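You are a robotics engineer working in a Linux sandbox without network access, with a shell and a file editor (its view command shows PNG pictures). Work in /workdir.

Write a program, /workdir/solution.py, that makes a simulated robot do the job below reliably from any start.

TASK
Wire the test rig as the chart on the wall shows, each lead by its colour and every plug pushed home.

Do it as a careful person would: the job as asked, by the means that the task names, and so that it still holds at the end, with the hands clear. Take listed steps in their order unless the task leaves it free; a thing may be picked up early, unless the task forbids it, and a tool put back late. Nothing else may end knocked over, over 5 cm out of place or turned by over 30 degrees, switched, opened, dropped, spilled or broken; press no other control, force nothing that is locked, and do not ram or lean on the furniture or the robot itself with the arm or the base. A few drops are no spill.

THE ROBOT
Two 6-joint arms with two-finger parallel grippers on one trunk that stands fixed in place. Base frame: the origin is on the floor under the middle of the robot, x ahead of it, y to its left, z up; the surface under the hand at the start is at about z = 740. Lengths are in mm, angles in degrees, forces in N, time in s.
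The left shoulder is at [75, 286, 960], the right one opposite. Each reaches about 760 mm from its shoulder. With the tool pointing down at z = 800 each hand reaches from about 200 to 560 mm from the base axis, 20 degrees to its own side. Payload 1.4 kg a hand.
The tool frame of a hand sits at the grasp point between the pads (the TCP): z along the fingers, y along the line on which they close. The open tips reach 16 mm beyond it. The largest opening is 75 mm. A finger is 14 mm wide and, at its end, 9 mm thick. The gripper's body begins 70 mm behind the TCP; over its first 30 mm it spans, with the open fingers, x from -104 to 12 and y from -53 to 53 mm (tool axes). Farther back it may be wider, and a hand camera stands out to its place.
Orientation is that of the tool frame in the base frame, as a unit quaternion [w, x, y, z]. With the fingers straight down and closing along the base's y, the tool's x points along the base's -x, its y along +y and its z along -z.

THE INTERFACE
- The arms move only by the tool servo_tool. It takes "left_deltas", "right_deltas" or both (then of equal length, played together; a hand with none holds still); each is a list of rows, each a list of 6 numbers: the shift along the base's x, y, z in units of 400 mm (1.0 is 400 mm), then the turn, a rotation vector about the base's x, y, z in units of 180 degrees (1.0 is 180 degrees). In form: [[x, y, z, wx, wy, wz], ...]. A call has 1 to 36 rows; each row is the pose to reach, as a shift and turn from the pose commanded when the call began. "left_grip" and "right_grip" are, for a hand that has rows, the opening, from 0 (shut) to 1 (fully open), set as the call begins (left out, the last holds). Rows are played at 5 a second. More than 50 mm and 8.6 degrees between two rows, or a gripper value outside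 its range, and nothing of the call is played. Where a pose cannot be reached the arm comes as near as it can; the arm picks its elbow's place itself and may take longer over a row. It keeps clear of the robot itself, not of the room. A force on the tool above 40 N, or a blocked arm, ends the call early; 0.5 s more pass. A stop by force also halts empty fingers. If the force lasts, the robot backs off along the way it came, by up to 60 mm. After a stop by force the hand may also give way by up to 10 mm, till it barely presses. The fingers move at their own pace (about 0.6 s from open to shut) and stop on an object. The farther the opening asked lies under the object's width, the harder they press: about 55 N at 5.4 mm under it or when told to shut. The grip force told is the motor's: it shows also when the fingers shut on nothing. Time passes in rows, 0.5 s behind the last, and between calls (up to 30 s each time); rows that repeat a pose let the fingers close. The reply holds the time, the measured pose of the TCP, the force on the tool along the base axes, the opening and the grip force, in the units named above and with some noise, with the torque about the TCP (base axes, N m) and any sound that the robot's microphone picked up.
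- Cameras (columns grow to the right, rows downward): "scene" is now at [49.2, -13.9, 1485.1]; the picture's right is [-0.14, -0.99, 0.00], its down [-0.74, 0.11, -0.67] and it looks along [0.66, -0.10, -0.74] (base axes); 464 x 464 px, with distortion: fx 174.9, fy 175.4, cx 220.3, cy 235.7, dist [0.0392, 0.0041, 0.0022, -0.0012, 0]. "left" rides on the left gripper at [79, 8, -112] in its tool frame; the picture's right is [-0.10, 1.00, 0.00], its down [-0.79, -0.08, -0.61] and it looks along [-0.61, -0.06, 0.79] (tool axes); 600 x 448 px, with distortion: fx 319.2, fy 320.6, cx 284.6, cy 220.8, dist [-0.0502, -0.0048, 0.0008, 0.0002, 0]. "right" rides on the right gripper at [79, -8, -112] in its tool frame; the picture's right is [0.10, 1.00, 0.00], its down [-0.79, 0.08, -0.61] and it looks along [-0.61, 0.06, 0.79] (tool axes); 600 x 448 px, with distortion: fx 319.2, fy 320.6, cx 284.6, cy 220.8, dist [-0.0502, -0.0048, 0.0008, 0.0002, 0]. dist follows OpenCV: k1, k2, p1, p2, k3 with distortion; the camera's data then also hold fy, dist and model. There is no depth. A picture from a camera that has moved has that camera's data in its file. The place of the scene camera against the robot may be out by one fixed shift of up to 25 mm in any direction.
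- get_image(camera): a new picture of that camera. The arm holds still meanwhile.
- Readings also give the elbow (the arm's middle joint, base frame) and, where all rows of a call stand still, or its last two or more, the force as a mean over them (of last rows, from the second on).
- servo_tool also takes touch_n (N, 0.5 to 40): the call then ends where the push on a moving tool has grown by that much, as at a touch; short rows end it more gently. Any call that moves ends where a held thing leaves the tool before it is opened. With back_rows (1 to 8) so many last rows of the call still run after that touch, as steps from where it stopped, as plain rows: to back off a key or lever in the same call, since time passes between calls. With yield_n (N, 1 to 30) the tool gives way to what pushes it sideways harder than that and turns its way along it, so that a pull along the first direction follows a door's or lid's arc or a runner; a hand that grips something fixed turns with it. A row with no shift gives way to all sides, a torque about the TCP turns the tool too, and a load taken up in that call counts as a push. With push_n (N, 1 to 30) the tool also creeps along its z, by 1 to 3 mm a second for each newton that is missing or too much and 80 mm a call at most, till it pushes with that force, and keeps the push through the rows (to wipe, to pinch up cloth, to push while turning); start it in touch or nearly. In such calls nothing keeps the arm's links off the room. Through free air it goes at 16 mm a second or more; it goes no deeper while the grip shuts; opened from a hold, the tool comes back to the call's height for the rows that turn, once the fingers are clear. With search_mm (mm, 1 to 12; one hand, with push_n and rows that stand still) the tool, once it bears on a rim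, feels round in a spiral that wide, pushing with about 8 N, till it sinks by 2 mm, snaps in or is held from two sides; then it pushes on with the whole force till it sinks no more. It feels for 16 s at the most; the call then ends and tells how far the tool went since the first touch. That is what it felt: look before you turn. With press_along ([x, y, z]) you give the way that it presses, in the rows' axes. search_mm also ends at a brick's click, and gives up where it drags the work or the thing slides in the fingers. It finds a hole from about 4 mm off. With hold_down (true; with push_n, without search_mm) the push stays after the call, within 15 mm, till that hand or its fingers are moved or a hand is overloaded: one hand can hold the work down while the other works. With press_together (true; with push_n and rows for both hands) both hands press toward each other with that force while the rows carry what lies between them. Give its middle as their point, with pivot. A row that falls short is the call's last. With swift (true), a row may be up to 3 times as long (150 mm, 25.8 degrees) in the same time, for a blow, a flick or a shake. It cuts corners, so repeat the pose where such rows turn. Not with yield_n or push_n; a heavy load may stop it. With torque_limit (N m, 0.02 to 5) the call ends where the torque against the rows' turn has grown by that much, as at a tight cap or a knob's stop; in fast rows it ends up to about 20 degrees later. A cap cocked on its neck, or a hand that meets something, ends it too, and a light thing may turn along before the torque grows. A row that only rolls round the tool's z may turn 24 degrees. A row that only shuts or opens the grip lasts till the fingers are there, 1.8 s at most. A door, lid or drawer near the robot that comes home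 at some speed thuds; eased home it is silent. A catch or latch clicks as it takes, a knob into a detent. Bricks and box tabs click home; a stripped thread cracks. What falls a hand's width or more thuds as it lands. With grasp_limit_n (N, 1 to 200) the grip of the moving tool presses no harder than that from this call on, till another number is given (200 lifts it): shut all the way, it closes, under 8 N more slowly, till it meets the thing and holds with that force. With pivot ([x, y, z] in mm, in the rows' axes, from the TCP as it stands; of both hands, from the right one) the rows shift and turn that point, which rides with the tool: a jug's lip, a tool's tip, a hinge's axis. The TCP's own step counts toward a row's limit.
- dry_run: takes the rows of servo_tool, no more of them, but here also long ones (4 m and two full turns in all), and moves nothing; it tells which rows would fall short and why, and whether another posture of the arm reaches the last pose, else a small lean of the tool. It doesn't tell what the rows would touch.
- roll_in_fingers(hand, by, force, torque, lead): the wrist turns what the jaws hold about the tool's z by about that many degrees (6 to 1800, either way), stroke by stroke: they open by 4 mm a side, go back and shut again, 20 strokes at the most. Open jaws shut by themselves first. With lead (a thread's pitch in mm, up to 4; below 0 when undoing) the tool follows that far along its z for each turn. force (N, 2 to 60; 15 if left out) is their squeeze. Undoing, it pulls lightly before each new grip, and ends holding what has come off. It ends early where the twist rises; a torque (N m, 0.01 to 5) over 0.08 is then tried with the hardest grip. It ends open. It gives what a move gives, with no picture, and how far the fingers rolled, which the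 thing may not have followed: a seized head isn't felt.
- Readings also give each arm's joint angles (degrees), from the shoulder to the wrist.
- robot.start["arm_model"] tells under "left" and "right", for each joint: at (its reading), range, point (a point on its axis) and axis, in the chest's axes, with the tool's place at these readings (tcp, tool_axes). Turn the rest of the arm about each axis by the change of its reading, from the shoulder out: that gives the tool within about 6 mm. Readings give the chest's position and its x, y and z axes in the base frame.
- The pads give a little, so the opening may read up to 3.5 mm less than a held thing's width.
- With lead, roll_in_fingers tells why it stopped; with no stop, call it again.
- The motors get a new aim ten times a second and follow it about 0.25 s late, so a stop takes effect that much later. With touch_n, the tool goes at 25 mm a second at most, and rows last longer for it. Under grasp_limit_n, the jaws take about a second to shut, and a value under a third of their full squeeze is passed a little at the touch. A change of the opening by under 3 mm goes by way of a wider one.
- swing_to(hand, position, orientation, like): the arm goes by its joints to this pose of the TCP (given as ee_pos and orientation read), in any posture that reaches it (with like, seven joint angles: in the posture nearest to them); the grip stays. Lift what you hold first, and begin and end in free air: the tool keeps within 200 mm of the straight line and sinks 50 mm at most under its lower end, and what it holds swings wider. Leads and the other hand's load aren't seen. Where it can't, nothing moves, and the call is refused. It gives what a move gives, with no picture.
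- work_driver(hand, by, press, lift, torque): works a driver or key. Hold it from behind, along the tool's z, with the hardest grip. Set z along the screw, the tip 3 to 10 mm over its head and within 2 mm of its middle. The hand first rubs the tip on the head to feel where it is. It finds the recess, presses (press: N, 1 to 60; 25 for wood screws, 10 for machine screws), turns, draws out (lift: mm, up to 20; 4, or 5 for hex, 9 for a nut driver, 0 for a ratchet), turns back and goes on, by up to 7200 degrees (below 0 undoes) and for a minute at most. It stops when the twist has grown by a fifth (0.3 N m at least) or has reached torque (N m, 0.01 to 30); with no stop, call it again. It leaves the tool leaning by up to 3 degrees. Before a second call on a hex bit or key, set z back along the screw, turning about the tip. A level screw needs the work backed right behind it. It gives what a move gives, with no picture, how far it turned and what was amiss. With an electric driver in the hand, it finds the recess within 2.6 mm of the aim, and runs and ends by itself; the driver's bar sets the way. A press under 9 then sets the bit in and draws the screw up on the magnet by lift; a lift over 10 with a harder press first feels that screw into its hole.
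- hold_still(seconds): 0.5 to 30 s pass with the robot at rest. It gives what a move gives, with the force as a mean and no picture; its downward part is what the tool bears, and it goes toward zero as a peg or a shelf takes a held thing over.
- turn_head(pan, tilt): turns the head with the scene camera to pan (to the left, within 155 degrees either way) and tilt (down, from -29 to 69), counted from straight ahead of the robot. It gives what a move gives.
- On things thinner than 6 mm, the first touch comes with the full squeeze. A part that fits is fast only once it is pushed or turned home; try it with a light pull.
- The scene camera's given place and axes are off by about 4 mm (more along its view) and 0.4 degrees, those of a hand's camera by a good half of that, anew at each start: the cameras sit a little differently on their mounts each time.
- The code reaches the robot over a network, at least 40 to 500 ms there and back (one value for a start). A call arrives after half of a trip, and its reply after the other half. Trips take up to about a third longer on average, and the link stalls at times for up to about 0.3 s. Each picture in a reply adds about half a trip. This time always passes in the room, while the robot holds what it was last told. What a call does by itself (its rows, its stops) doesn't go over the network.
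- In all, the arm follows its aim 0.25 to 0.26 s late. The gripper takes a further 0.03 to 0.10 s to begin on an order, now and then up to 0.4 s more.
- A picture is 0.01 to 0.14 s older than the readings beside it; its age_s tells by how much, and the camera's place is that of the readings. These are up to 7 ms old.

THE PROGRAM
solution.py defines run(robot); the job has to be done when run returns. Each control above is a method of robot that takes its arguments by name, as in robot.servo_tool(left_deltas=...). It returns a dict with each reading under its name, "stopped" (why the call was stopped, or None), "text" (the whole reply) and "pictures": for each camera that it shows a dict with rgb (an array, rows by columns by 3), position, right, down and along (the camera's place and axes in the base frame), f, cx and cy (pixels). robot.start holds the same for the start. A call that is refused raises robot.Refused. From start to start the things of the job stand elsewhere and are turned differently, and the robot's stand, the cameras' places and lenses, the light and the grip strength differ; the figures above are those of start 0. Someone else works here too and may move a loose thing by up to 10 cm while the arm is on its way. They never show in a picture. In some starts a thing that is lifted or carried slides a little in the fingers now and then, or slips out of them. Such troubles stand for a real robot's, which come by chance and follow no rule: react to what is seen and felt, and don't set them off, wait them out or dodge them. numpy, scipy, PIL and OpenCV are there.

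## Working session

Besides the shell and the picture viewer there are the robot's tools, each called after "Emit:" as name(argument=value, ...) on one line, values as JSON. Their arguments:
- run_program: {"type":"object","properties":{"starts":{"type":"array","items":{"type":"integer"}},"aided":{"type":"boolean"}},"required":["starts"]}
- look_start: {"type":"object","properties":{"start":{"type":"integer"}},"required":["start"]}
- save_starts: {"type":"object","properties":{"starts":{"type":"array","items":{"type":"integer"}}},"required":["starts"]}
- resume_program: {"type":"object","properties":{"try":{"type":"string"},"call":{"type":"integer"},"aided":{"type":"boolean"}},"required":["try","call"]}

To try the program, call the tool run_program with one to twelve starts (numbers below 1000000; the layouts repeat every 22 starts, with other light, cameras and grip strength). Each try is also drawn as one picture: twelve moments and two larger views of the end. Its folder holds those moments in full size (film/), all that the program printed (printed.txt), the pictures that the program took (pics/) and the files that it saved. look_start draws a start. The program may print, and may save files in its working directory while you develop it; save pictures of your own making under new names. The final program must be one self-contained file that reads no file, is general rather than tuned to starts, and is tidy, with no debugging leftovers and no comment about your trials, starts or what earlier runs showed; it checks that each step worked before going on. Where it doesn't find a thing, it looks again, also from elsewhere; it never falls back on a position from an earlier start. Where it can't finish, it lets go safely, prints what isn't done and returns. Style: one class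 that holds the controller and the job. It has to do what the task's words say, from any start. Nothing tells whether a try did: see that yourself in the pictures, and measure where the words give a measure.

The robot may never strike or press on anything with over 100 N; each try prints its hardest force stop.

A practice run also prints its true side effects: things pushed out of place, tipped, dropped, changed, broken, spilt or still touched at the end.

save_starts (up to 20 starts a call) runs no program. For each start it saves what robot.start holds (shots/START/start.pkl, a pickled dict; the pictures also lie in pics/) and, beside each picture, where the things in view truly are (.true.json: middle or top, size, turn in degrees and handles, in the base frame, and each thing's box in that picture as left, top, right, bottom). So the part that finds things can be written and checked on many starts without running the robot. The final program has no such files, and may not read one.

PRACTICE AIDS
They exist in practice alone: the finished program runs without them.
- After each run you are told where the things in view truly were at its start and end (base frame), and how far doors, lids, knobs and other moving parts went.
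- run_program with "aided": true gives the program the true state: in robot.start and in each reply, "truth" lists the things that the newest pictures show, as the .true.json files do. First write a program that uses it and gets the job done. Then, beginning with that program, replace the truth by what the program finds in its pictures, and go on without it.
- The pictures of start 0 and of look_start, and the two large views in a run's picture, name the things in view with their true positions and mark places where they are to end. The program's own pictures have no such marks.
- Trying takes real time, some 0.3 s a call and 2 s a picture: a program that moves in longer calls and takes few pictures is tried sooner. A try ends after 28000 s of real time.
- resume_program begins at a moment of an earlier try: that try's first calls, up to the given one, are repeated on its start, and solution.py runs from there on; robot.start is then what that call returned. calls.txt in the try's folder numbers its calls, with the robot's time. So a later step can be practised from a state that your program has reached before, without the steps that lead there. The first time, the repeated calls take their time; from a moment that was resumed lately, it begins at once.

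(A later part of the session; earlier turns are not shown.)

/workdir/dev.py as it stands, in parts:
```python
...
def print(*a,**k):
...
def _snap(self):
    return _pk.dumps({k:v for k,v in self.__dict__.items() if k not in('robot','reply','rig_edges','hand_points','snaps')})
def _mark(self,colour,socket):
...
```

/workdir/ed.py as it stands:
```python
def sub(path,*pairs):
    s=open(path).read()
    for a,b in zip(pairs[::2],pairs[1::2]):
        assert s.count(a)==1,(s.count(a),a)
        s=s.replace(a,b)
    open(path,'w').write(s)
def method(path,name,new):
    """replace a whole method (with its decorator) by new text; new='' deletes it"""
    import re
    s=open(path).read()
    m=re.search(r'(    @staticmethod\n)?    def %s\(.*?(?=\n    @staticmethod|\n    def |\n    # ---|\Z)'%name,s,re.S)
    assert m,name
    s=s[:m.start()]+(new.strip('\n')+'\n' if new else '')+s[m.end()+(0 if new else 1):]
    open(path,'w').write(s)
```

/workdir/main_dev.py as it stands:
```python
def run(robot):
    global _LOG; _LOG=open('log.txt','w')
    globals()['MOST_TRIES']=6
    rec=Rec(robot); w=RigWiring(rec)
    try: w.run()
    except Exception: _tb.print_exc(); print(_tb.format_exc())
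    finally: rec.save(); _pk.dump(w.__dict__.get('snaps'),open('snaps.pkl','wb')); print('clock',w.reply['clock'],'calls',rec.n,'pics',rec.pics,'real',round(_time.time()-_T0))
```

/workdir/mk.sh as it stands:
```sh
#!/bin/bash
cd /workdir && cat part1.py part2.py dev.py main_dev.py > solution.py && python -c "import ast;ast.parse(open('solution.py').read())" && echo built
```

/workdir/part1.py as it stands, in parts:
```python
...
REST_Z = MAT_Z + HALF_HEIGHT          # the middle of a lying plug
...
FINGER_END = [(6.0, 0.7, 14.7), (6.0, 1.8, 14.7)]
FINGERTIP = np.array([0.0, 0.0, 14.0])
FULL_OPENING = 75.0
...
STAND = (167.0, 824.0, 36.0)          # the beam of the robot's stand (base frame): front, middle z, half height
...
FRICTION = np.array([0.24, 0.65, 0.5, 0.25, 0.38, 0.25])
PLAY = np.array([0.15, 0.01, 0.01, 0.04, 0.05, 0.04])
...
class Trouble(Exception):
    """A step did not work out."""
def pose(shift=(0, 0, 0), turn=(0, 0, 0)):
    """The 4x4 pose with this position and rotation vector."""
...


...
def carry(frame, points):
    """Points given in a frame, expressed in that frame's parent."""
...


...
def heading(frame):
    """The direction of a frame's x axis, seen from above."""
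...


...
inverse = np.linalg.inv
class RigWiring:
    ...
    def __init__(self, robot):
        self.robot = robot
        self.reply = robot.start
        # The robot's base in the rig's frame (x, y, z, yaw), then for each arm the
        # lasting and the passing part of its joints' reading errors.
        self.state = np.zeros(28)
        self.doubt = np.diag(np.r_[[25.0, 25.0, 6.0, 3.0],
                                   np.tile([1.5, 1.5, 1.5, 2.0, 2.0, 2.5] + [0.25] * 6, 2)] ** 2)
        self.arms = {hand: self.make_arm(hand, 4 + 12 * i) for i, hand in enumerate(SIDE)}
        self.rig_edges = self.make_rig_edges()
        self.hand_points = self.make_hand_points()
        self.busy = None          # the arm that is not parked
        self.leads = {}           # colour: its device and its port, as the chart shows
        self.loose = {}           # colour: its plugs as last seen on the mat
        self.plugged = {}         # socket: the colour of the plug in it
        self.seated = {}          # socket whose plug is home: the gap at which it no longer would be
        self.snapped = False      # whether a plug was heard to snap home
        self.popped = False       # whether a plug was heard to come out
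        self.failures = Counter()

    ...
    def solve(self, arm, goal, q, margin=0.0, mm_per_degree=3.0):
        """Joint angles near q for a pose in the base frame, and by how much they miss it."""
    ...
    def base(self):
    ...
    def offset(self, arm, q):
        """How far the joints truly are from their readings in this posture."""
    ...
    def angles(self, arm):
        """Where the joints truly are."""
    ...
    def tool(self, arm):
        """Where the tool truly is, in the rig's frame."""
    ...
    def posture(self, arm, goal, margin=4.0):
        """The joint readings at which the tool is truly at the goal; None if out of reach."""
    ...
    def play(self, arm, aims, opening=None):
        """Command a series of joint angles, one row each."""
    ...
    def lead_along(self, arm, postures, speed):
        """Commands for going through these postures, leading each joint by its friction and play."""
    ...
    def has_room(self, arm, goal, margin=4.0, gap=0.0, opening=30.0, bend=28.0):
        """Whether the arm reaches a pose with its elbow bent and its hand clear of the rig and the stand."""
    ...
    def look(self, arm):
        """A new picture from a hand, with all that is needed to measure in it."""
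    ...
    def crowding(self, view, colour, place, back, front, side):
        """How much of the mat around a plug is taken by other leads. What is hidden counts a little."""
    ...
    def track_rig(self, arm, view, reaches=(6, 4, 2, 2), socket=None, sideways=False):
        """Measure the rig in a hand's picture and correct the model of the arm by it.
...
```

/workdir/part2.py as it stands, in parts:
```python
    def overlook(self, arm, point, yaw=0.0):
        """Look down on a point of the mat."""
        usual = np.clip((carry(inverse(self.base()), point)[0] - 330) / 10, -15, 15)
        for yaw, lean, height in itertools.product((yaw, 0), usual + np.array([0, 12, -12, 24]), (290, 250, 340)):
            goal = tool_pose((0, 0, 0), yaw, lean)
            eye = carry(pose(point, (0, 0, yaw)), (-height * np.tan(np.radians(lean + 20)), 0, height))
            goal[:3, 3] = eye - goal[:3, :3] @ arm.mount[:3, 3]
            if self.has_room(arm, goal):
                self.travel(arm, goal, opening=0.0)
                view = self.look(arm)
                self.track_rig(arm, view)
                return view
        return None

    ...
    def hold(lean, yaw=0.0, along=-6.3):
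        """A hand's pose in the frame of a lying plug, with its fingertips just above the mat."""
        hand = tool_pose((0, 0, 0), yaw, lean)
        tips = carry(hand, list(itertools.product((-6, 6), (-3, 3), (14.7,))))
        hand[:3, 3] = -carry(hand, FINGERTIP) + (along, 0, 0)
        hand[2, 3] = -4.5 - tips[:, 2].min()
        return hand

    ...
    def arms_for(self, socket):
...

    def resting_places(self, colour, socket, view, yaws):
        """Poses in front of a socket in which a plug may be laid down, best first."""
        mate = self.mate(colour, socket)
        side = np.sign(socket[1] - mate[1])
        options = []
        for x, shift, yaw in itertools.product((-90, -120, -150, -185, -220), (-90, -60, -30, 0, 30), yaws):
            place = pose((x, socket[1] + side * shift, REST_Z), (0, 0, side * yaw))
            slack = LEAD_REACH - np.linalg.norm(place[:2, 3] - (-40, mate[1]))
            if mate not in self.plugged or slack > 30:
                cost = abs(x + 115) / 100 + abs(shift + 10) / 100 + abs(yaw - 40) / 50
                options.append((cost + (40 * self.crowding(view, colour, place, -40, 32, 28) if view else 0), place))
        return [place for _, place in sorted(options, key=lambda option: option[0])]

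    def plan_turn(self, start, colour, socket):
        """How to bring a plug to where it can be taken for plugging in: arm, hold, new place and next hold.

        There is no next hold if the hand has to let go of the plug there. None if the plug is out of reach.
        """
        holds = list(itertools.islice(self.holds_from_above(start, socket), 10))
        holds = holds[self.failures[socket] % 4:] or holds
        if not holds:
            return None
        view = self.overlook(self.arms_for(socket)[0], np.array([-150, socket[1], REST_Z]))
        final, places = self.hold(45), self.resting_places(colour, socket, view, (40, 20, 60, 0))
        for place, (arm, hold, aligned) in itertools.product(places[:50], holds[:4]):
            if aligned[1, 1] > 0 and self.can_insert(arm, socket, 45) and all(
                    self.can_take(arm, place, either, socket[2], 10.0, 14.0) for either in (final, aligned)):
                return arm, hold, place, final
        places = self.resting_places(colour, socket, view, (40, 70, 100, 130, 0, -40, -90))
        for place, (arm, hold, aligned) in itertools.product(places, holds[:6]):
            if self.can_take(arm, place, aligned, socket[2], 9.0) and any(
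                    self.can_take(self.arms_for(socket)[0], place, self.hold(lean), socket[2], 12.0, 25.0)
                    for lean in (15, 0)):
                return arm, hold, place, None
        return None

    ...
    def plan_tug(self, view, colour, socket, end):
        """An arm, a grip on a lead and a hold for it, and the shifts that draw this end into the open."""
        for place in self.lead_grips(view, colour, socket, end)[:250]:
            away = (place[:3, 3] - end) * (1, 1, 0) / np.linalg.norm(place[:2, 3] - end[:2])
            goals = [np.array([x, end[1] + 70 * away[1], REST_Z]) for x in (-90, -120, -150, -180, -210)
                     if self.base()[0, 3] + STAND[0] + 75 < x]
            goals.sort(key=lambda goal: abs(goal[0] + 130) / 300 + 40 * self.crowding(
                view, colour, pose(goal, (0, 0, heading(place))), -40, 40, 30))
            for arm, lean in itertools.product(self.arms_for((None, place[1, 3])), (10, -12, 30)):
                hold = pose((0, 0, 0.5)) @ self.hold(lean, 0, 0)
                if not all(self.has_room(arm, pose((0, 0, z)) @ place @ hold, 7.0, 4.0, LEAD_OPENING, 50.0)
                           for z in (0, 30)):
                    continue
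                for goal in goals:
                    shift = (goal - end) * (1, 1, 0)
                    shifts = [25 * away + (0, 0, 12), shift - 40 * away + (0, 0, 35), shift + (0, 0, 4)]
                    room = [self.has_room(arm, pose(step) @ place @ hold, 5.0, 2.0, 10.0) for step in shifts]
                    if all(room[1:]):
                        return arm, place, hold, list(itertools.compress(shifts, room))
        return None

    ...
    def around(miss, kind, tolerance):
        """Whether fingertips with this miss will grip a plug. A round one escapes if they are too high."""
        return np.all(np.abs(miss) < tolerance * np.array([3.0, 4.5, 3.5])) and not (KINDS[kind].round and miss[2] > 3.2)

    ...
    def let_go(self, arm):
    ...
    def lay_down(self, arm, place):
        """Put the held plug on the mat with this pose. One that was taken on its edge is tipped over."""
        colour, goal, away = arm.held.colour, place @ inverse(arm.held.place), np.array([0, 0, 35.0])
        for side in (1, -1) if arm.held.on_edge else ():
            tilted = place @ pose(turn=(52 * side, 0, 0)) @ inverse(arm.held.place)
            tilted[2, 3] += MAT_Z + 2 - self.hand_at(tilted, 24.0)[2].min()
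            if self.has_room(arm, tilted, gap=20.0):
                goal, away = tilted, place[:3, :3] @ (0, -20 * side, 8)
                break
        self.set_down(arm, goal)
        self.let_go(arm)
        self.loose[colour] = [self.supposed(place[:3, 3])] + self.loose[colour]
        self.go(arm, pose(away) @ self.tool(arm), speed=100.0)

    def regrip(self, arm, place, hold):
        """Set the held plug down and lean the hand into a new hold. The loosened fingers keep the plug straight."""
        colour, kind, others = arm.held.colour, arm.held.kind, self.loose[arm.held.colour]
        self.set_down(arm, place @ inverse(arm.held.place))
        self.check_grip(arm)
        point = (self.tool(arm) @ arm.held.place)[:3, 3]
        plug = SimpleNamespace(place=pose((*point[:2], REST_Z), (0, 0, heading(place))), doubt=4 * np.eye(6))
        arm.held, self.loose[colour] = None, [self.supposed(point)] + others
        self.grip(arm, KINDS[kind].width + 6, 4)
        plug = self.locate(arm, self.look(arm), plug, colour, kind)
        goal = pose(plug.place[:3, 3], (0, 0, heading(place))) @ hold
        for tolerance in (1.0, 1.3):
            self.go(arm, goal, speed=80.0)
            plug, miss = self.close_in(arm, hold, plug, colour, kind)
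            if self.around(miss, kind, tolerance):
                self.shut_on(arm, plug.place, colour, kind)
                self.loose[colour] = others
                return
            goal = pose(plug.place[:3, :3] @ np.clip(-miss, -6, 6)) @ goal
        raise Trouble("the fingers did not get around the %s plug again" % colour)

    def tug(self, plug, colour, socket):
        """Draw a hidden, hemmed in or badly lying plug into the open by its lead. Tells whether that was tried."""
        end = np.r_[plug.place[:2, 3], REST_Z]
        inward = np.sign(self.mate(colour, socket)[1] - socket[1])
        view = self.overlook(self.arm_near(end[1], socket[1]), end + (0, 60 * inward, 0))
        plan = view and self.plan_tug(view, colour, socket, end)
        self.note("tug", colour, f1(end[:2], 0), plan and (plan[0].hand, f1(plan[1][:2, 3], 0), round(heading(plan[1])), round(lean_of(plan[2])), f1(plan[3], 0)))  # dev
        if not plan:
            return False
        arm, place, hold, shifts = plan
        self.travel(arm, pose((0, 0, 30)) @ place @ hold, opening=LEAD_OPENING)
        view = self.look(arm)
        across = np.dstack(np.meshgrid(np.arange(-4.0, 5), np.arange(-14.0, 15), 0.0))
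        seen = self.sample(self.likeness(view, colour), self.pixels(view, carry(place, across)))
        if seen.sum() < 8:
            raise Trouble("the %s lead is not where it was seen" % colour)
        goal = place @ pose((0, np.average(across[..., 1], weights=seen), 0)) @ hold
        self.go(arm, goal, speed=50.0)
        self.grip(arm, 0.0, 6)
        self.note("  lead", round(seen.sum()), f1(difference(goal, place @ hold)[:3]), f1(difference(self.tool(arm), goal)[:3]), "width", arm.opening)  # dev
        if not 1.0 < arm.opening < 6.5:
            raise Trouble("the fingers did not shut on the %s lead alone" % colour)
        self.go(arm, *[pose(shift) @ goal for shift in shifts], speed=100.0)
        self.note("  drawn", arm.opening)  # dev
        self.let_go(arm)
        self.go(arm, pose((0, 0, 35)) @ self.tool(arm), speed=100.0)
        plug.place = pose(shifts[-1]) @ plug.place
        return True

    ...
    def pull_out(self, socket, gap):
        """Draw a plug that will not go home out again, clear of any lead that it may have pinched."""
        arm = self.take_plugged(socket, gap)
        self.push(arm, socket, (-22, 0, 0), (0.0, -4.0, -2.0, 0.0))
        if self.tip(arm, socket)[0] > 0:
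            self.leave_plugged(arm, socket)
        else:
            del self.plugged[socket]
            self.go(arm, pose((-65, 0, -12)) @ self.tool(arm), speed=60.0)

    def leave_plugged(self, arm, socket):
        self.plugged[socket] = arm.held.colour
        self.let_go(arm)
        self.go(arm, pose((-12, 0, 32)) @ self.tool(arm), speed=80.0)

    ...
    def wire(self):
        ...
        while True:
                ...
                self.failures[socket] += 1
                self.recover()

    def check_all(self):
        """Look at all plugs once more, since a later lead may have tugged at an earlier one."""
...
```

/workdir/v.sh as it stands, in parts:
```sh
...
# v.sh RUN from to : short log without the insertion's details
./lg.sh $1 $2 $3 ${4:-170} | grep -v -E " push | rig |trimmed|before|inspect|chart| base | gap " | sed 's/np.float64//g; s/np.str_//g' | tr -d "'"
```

View /workdir/tmp/b.png

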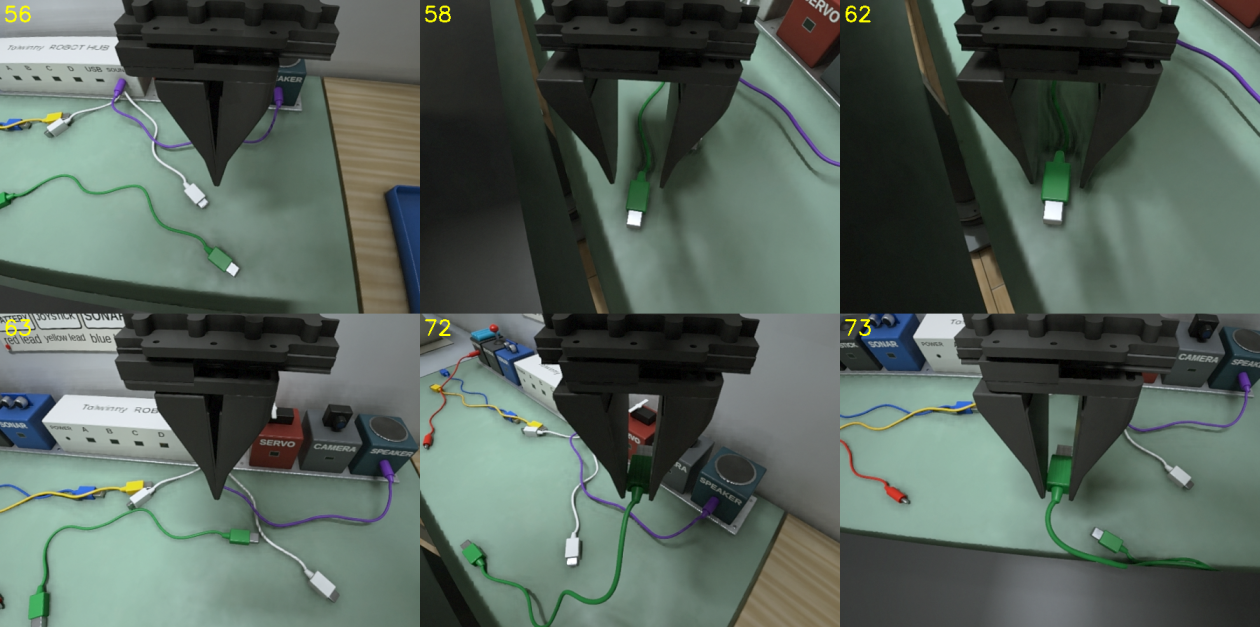

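View /workdir/tmp/c.png

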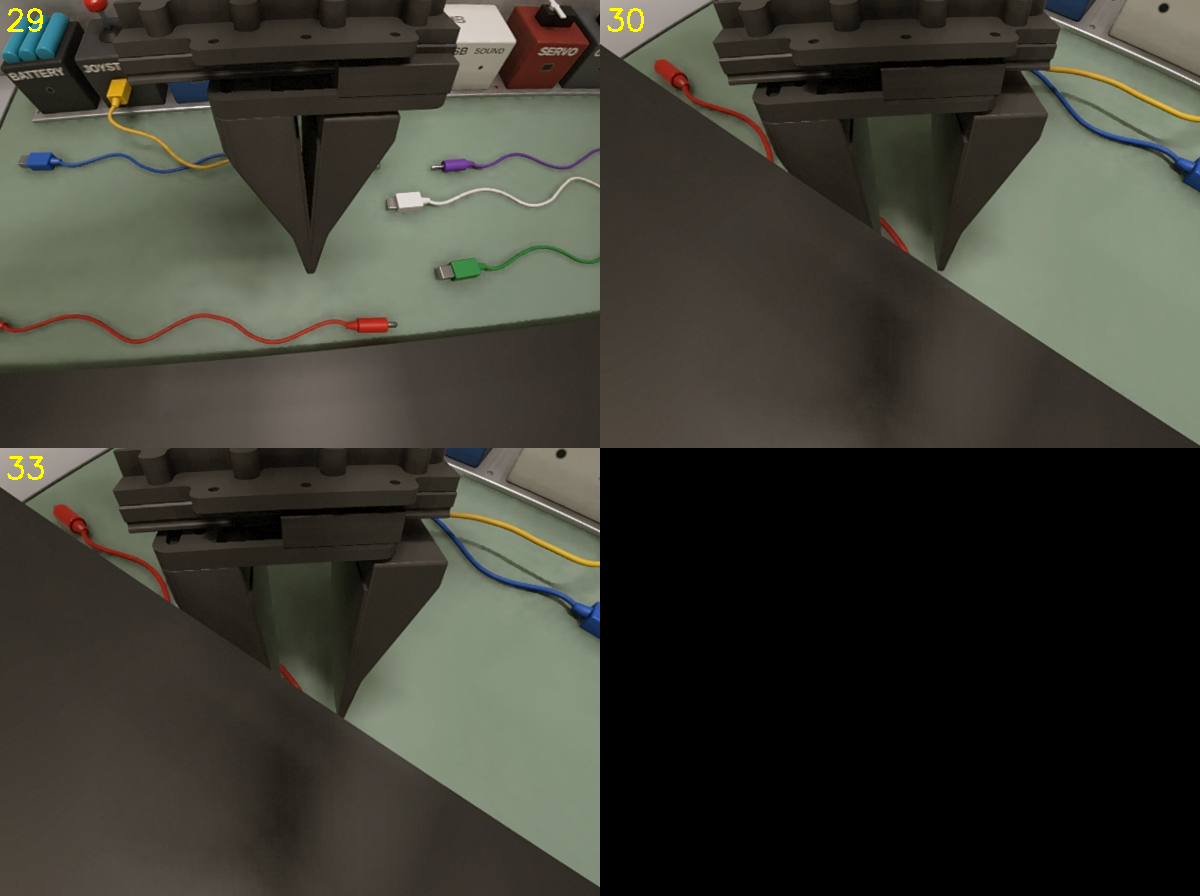

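View /workdir/tmp/a.png

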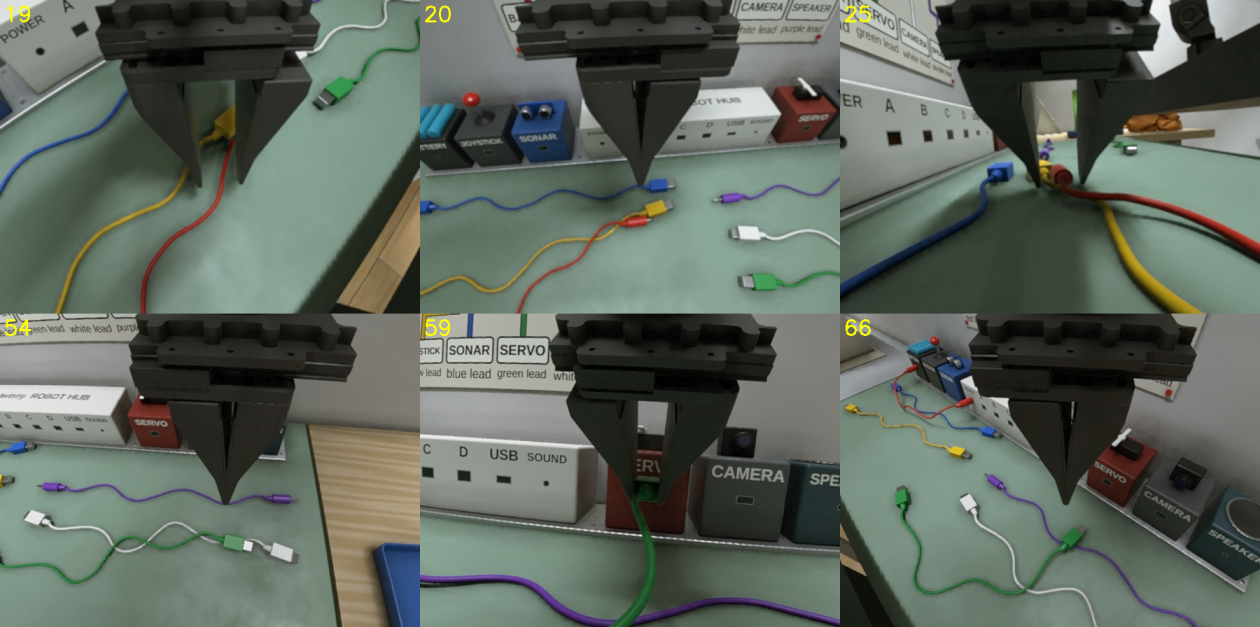

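```bash
cd /workdir && grep -h -B1 " tug " runs/031_*/log.txt | grep seen | sed 's/np.float64//g' | cut -c1-110; cat > tmp/e1.py <<'E'
from ed import *
method('part1.py','go','''
    def move(self, arm, postures, speed, opening=None):
        """Move through these postures in free air, and learn how much lead each joint needs."""
        aims = self.lead_along(arm, postures, speed)
        arm.link = ([arm.link] + postures)[-2]
        used = np.outer((-1, 1), postures[-1] - arm.link) > 1.0
        self.play(arm, aims + aims[-1:] * 2, opening)
        usual = np.outer((-1, 1), FRICTION + PLAY)
        arm.leads += used * (0.25 * np.clip(postures[-1] - arm.link, -0.4, 0.4) + 0.08 * (usual - arm.leads))

    def go(self, arm, *goals, speed=150.0, opening=None):
        """Move the tool through free air along these poses."""
        postures = [self.posture(arm, goal) for goal in goals]
        if any(q is None for q in postures):
            raise Trouble("a pose is out of reach")
        self.move(arm, postures, speed, opening)

    def back_off(self, arm, shift, speed=100.0):
        """Shift the tool, and turn it only as far as the joints' limits demand."""
        q = self.solve(arm, inverse(self.base()) @ pose(shift) @ self.tool(arm), self.angles(arm), 6.0, 0.5)[0]
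        self.move(arm, [q - self.offset(arm, q)], speed)
''')
sub('part1.py','''FINGERTIP = ''','''FINGER_CORNERS = list(itertools.chain(*[[(6, y, 14.7), (-9, y, 16.5)] for y in (-3, 3)]))
FINGERTIP = ''',
'''        self.loose = {} ''','''        self.mat_view = None      # the latest picture of the mat from above
        self.loose = {} ''')
sub('part1.py','FINGER_CORNERS = list(itertools.chain(*[[(6, y, 14.7), (-9, y, 16.5)] for y in (-3, 3)]))','FINGER_CORNERS = [(6.0, 0.0, 14.7), (-9.0, 0.0, 16.5)]')
P='part2.py'
sub(P,'''                view = self.look(arm)
                self.track_rig(arm, view)
                return view
''','''                self.mat_view = self.look(arm)
                self.track_rig(arm, self.mat_view)
                return self.mat_view
''',
'''        tips = carry(hand, list(itertools.product((-6, 6), (-3, 3), (14.7,))))
''','''        tips = carry(hand, FINGER_CORNERS)
''',
'miss[2] > 3.2','miss[2] > 3.5',
'def resting_places(self, colour, socket, view, yaws):','def resting_places(self, colour, socket, yaws=(40, 20, 60, 0)):',
'(cost + (40 * self.crowding(view, colour, place, -40, 32, 28) if view else 0), place)','(cost + 40 * self.crowding(self.mat_view, colour, place, -40, 32, 28), place)',
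'''        view = self.overlook(self.arms_for(socket)[0], np.array([-150, socket[1], REST_Z]))
        final, places = self.hold(45), self.resting_places(colour, socket, view, (40, 20, 60, 0))
''','''        self.overlook(self.arms_for(socket)[0], np.array([-150, socket[1], REST_Z]))
        final, places = self.hold(45), self.resting_places(colour, socket)
''',
'self.resting_places(colour, socket, view, (40, 70,','self.resting_places(colour, socket, (40, 70,',
'''                     if self.base()[0, 3] + STAND[0] + 75 < x]
''','''                     if self.base()[0, 3] + STAND[0] + 85 < x and np.hypot(x - end[0], 70 * away[1]) > 50]
''',
'''        self.go(arm, pose(away) @ self.tool(arm), speed=100.0)
''','''        self.back_off(arm, away)
''',
'''        for tolerance in (1.0, 1.3):
            self.go(arm, goal, speed=80.0)
''','''        for tolerance in (1.0, 1.15, 1.3):
            try:
                self.go(arm, goal, speed=80.0)
            except Trouble as trouble:      # a plug that turns in the fingers can pass for one that is lost
                print("While leaning the hand:", trouble)
                continue
''',
'''        if seen.sum() < 8:
            raise Trouble("the %s lead is not where it was seen" % colour)
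        goal = place @ pose((0, np.average(across[..., 1], weights=seen), 0)) @ hold
''','''        aside = np.average(across[..., 1], weights=seen) if seen.sum() > 15 else 0.0    # the stand may hide it
        goal = place @ pose((0, aside, 0)) @ hold
''',
'if not 1.0 < arm.opening < 6.5:','if not 0.6 < arm.opening < 4.5:',
'''        self.go(arm, pose((0, 0, 35)) @ self.tool(arm), speed=100.0)
''','''        self.back_off(arm, (0, 0, 35))
''',
'self.go(arm, pose((-65, 0, -12)) @ self.tool(arm), speed=60.0)','self.back_off(arm, (-65, 0, -12), 60.0)',
'self.go(arm, pose((-12, 0, 32)) @ self.tool(arm), speed=80.0)','self.back_off(arm, (-12, 0, 32), 80.0)',
'''                self.recover()

    def check_all''','''                self.recover(socket)

    def check_all''',
)
method(P,'recover','''
    def put_away(self, arm, socket):
        """Lay the held plug on a free part of the mat, or else right where it is."""
        now = self.tool(arm) @ arm.held.place
        if now[0, 3] > -50:
            self.back_off(arm, (-25, 0, 0), 40.0)
        places = self.resting_places(arm.held.colour, socket)[:40] if socket else []
        free = (place for place in places if self.has_room(arm, place @ inverse(arm.held.place), 8.0, 12.0))
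        self.lay_down(arm, next(free, pose((min(now[0, 3], -90), now[1, 3], REST_Z), (0, 0, heading(now)))))

    def recover(self, socket=None):
        """Lay down what the working hand holds, and take the hand up."""
        arm = self.busy
        try:
            if arm and arm.held and arm.opening > 6:
                self.put_away(arm, socket)
        except Trouble as trouble:
            print("While laying a plug down:", trouble)
        try:
            if arm:
                if arm.held or arm.opening < 30:
                    self.let_go(arm)
                self.back_off(arm, (0, 0, np.clip(20 - self.tool(arm)[2, 3], 0, 50)))
        except Trouble as trouble:
            print("While taking the hand up:", trouble)
''')
sub('dev.py',"not in('robot','reply','rig_edges','hand_points','snaps')","not in('robot','reply','rig_edges','hand_points','snaps','mat_view')")
E
PYTHONPATH=. python tmp/e1.py && ./mk.sh; cat s1.py
```

```text
  33/ 14 seen red [-253 64] [('[-253 63]', -94, '[1.04 0.00]')]
  46/ 17 seen red [-120 133] [('[-181 154]', -132, '[0.98 0.06]')]
 135/ 47 seen green [-261 -32] [('[-260 -32]', 95, '[1.09 0.00]')]
 233/ 80 seen red [-237 360] [('[-236 362]', 114, '[1.04 0.00]')]
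  85/ 28 seen white [-39 -307] [('[-37 -309]', -85, '[1.07 0.00]')]
  98/ 32 seen white [-100 -330] [('[-85 -217]', -36, '[0.98 0.07]'), ('[-96 73]', 58, '[0.90 0.00]')]
  33/ 14 seen red [-270 384] [('[-269 385]', 99, '[1.17 0.00]')]
  77/ 27 seen red [-197 70] [('[-199 108]', -104, '[1.05 0.08]')]
 116/ 37 seen green [-269 -46] [('[-267 -50]', 97, '[1.14 0.00]')]
 123/ 40 seen green [-267 -50] [('[-269 -50]', 98, '[1.12 0.00]')]
 134/ 43 seen green [-120 -118] [('[-131 -120]', 118, '[1.12 0.10]')]
  33/ 14 seen red [-247 -36] [('[-246 -35]', -95, '[1.11 0.06]')]
  44/ 17 seen red [-180 35] [('[-168 15]', -85, '[1.06 0.11]')]
 159/ 51 seen green [-248 -409] [('[-246 -409]', -98, '[1.09 0.00]'), ('[-200 -59]', 77, '[0.96 0.01]')]
 191/ 60 seen green [-90 -209] [('[-207 21]', 75, '[1.10 0.00]'), ('[-91 -208]', -1, '[1.07 0.05]')]
 202/ 63 seen green [-90 -214] [('[-208 25]', 70, '[1.08 0.00]'), ('[-86 -215]', -1, '[1.07 0.06]')]
  84/ 28 seen red [-271 51] [('[-271 51]', -95, '[1.13 0.00]')]
  91/ 31 seen red [-271 51] [('[-271 52]', -95, '[1.16 0.00]'), ('[-245 402]', 86, '[1.12 0.00]')]
 132/ 42 seen white [-141 -46] [('[-141 -45]', 84, '[0.79 0.12]')]
  33/ 14 seen red [-263 10] [('[-262 11]', -94, '[1.14 0.00]')]
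  44/ 17 seen red [-120 81] [('[-187 101]', -135, '[1.05 0.12]')]
 149/ 53 seen green [-268 -382] [('[-268 -381]', -96, '[1.07 0.01]'), ('[-208 -31]', 76, '[0.99 0.00]')]
 205/ 72 seen green [-100 -330] [('[-256 84]', 72, '[1.14 0.00]'), ('[-263 -172]', 93, '[1.08 0.00]')]
 313/109 seen green [-100 330] []
 340/120 seen green [-100 330] []
  94/ 30 seen yellow [-273 -40] [('[-272 -39]', -93, '[1.08 0.03]')]
 250/ 73 seen purple [-47 39] [('[-46 38]', 88, '[1.02 0.02]')]
 286/ 83 seen purple [-53 -311] [('[-31 -363]', -66, '[1.10 0.00]')]
built
# one line for each attempt at a socket
import sys,re
for run in sys.argv[1:]:
    out=[]
    for l in open(f'runs/{run}/log.txt'):
        if '=====' in l: p=l.split(); k=re.search(r'/ *(\d+)',l)[1]; out.append(f"{k}:{l.split('=====')[1].split()[1][:4]} ")
        elif not out: continue
        elif 'turning' in l: out[-1]+='T'
        elif 'trimmed' in l: out[-1]+='p'
        elif 'heard' in l: out[-1]+={'snap':'!','pop':'<POP>','thud':'<THUD>'}.get(l.split()[-1],'<%s>'%l.split('heard')[1].strip())
        elif 'push 17.5' in l: out[-1]+='h'
        elif 'push 24.5' in l: out[-1]+='H'
        elif l.startswith('##') and 'clock' not in l and 'Not done' not in l: out[-1]+=' {'+re.sub(r'.*?: ','',l.strip(),count=1)[:45].replace('the ','')+'}'
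    print(run,' | '.join(out))
```

```bash
cd /workdir && ls && wc -l part1.py part2.py dev.py main_dev.py solution.py && cat mk.sh
```

```text
an1.py
an2.py
armfit.py
ba.py
ba2.py
ba3.py
base.py
col.py
dev.py
ed.py
fcal.py
fing.py
jam1.py
job1.py
job2.py
job2b.py
job2c.py
job3.py
job4.py
job5.py
job6.py
job7.py
job8.py
kin.py
lg.sh
main_dev.py
mk.sh
mos.py
off.py
old
part1.py
part2.py
pics
res.py
runs
s1.py
shots
solution.py
start0
t1.py
t10.py
t11.py
t12.py
t13.py
t14.py
t15.py
t16.py
t17.py
t18.py
t19.py
t2.py
t20.py
t21.py
t22.py
t23.py
t24.py
t25.py
t26.py
t27.py
t28.py
t29.py
t3.py
t30.py
t31.py
t32.py
t33.py
t34.py
t35.py
t36.py
t37.py
t38.py
t39.py
t4.py
t40.py
t41.py
t42.py
t43.py
t44.py
t45.py
t46.py
t47.py
t48.py
t49.py
t5.py
t50.py
t51.py
t52.py
t53.py
t54.py
t55.py
t56.py
t57.py
t6.py
t60.py
t61.py
t62.py
t63.py
t7.py
t8.py
t9.py
tmp
tools.py
v.sh
   995 part1.py
   790 part2.py
    42 dev.py
     7 main_dev.py
  1834 solution.py
  3668 total
#!/bin/bash
cd /workdir && cat part1.py part2.py dev.py main_dev.py > solution.py && python -c "import ast;ast.parse(open('solution.py').read())" && echo built
```

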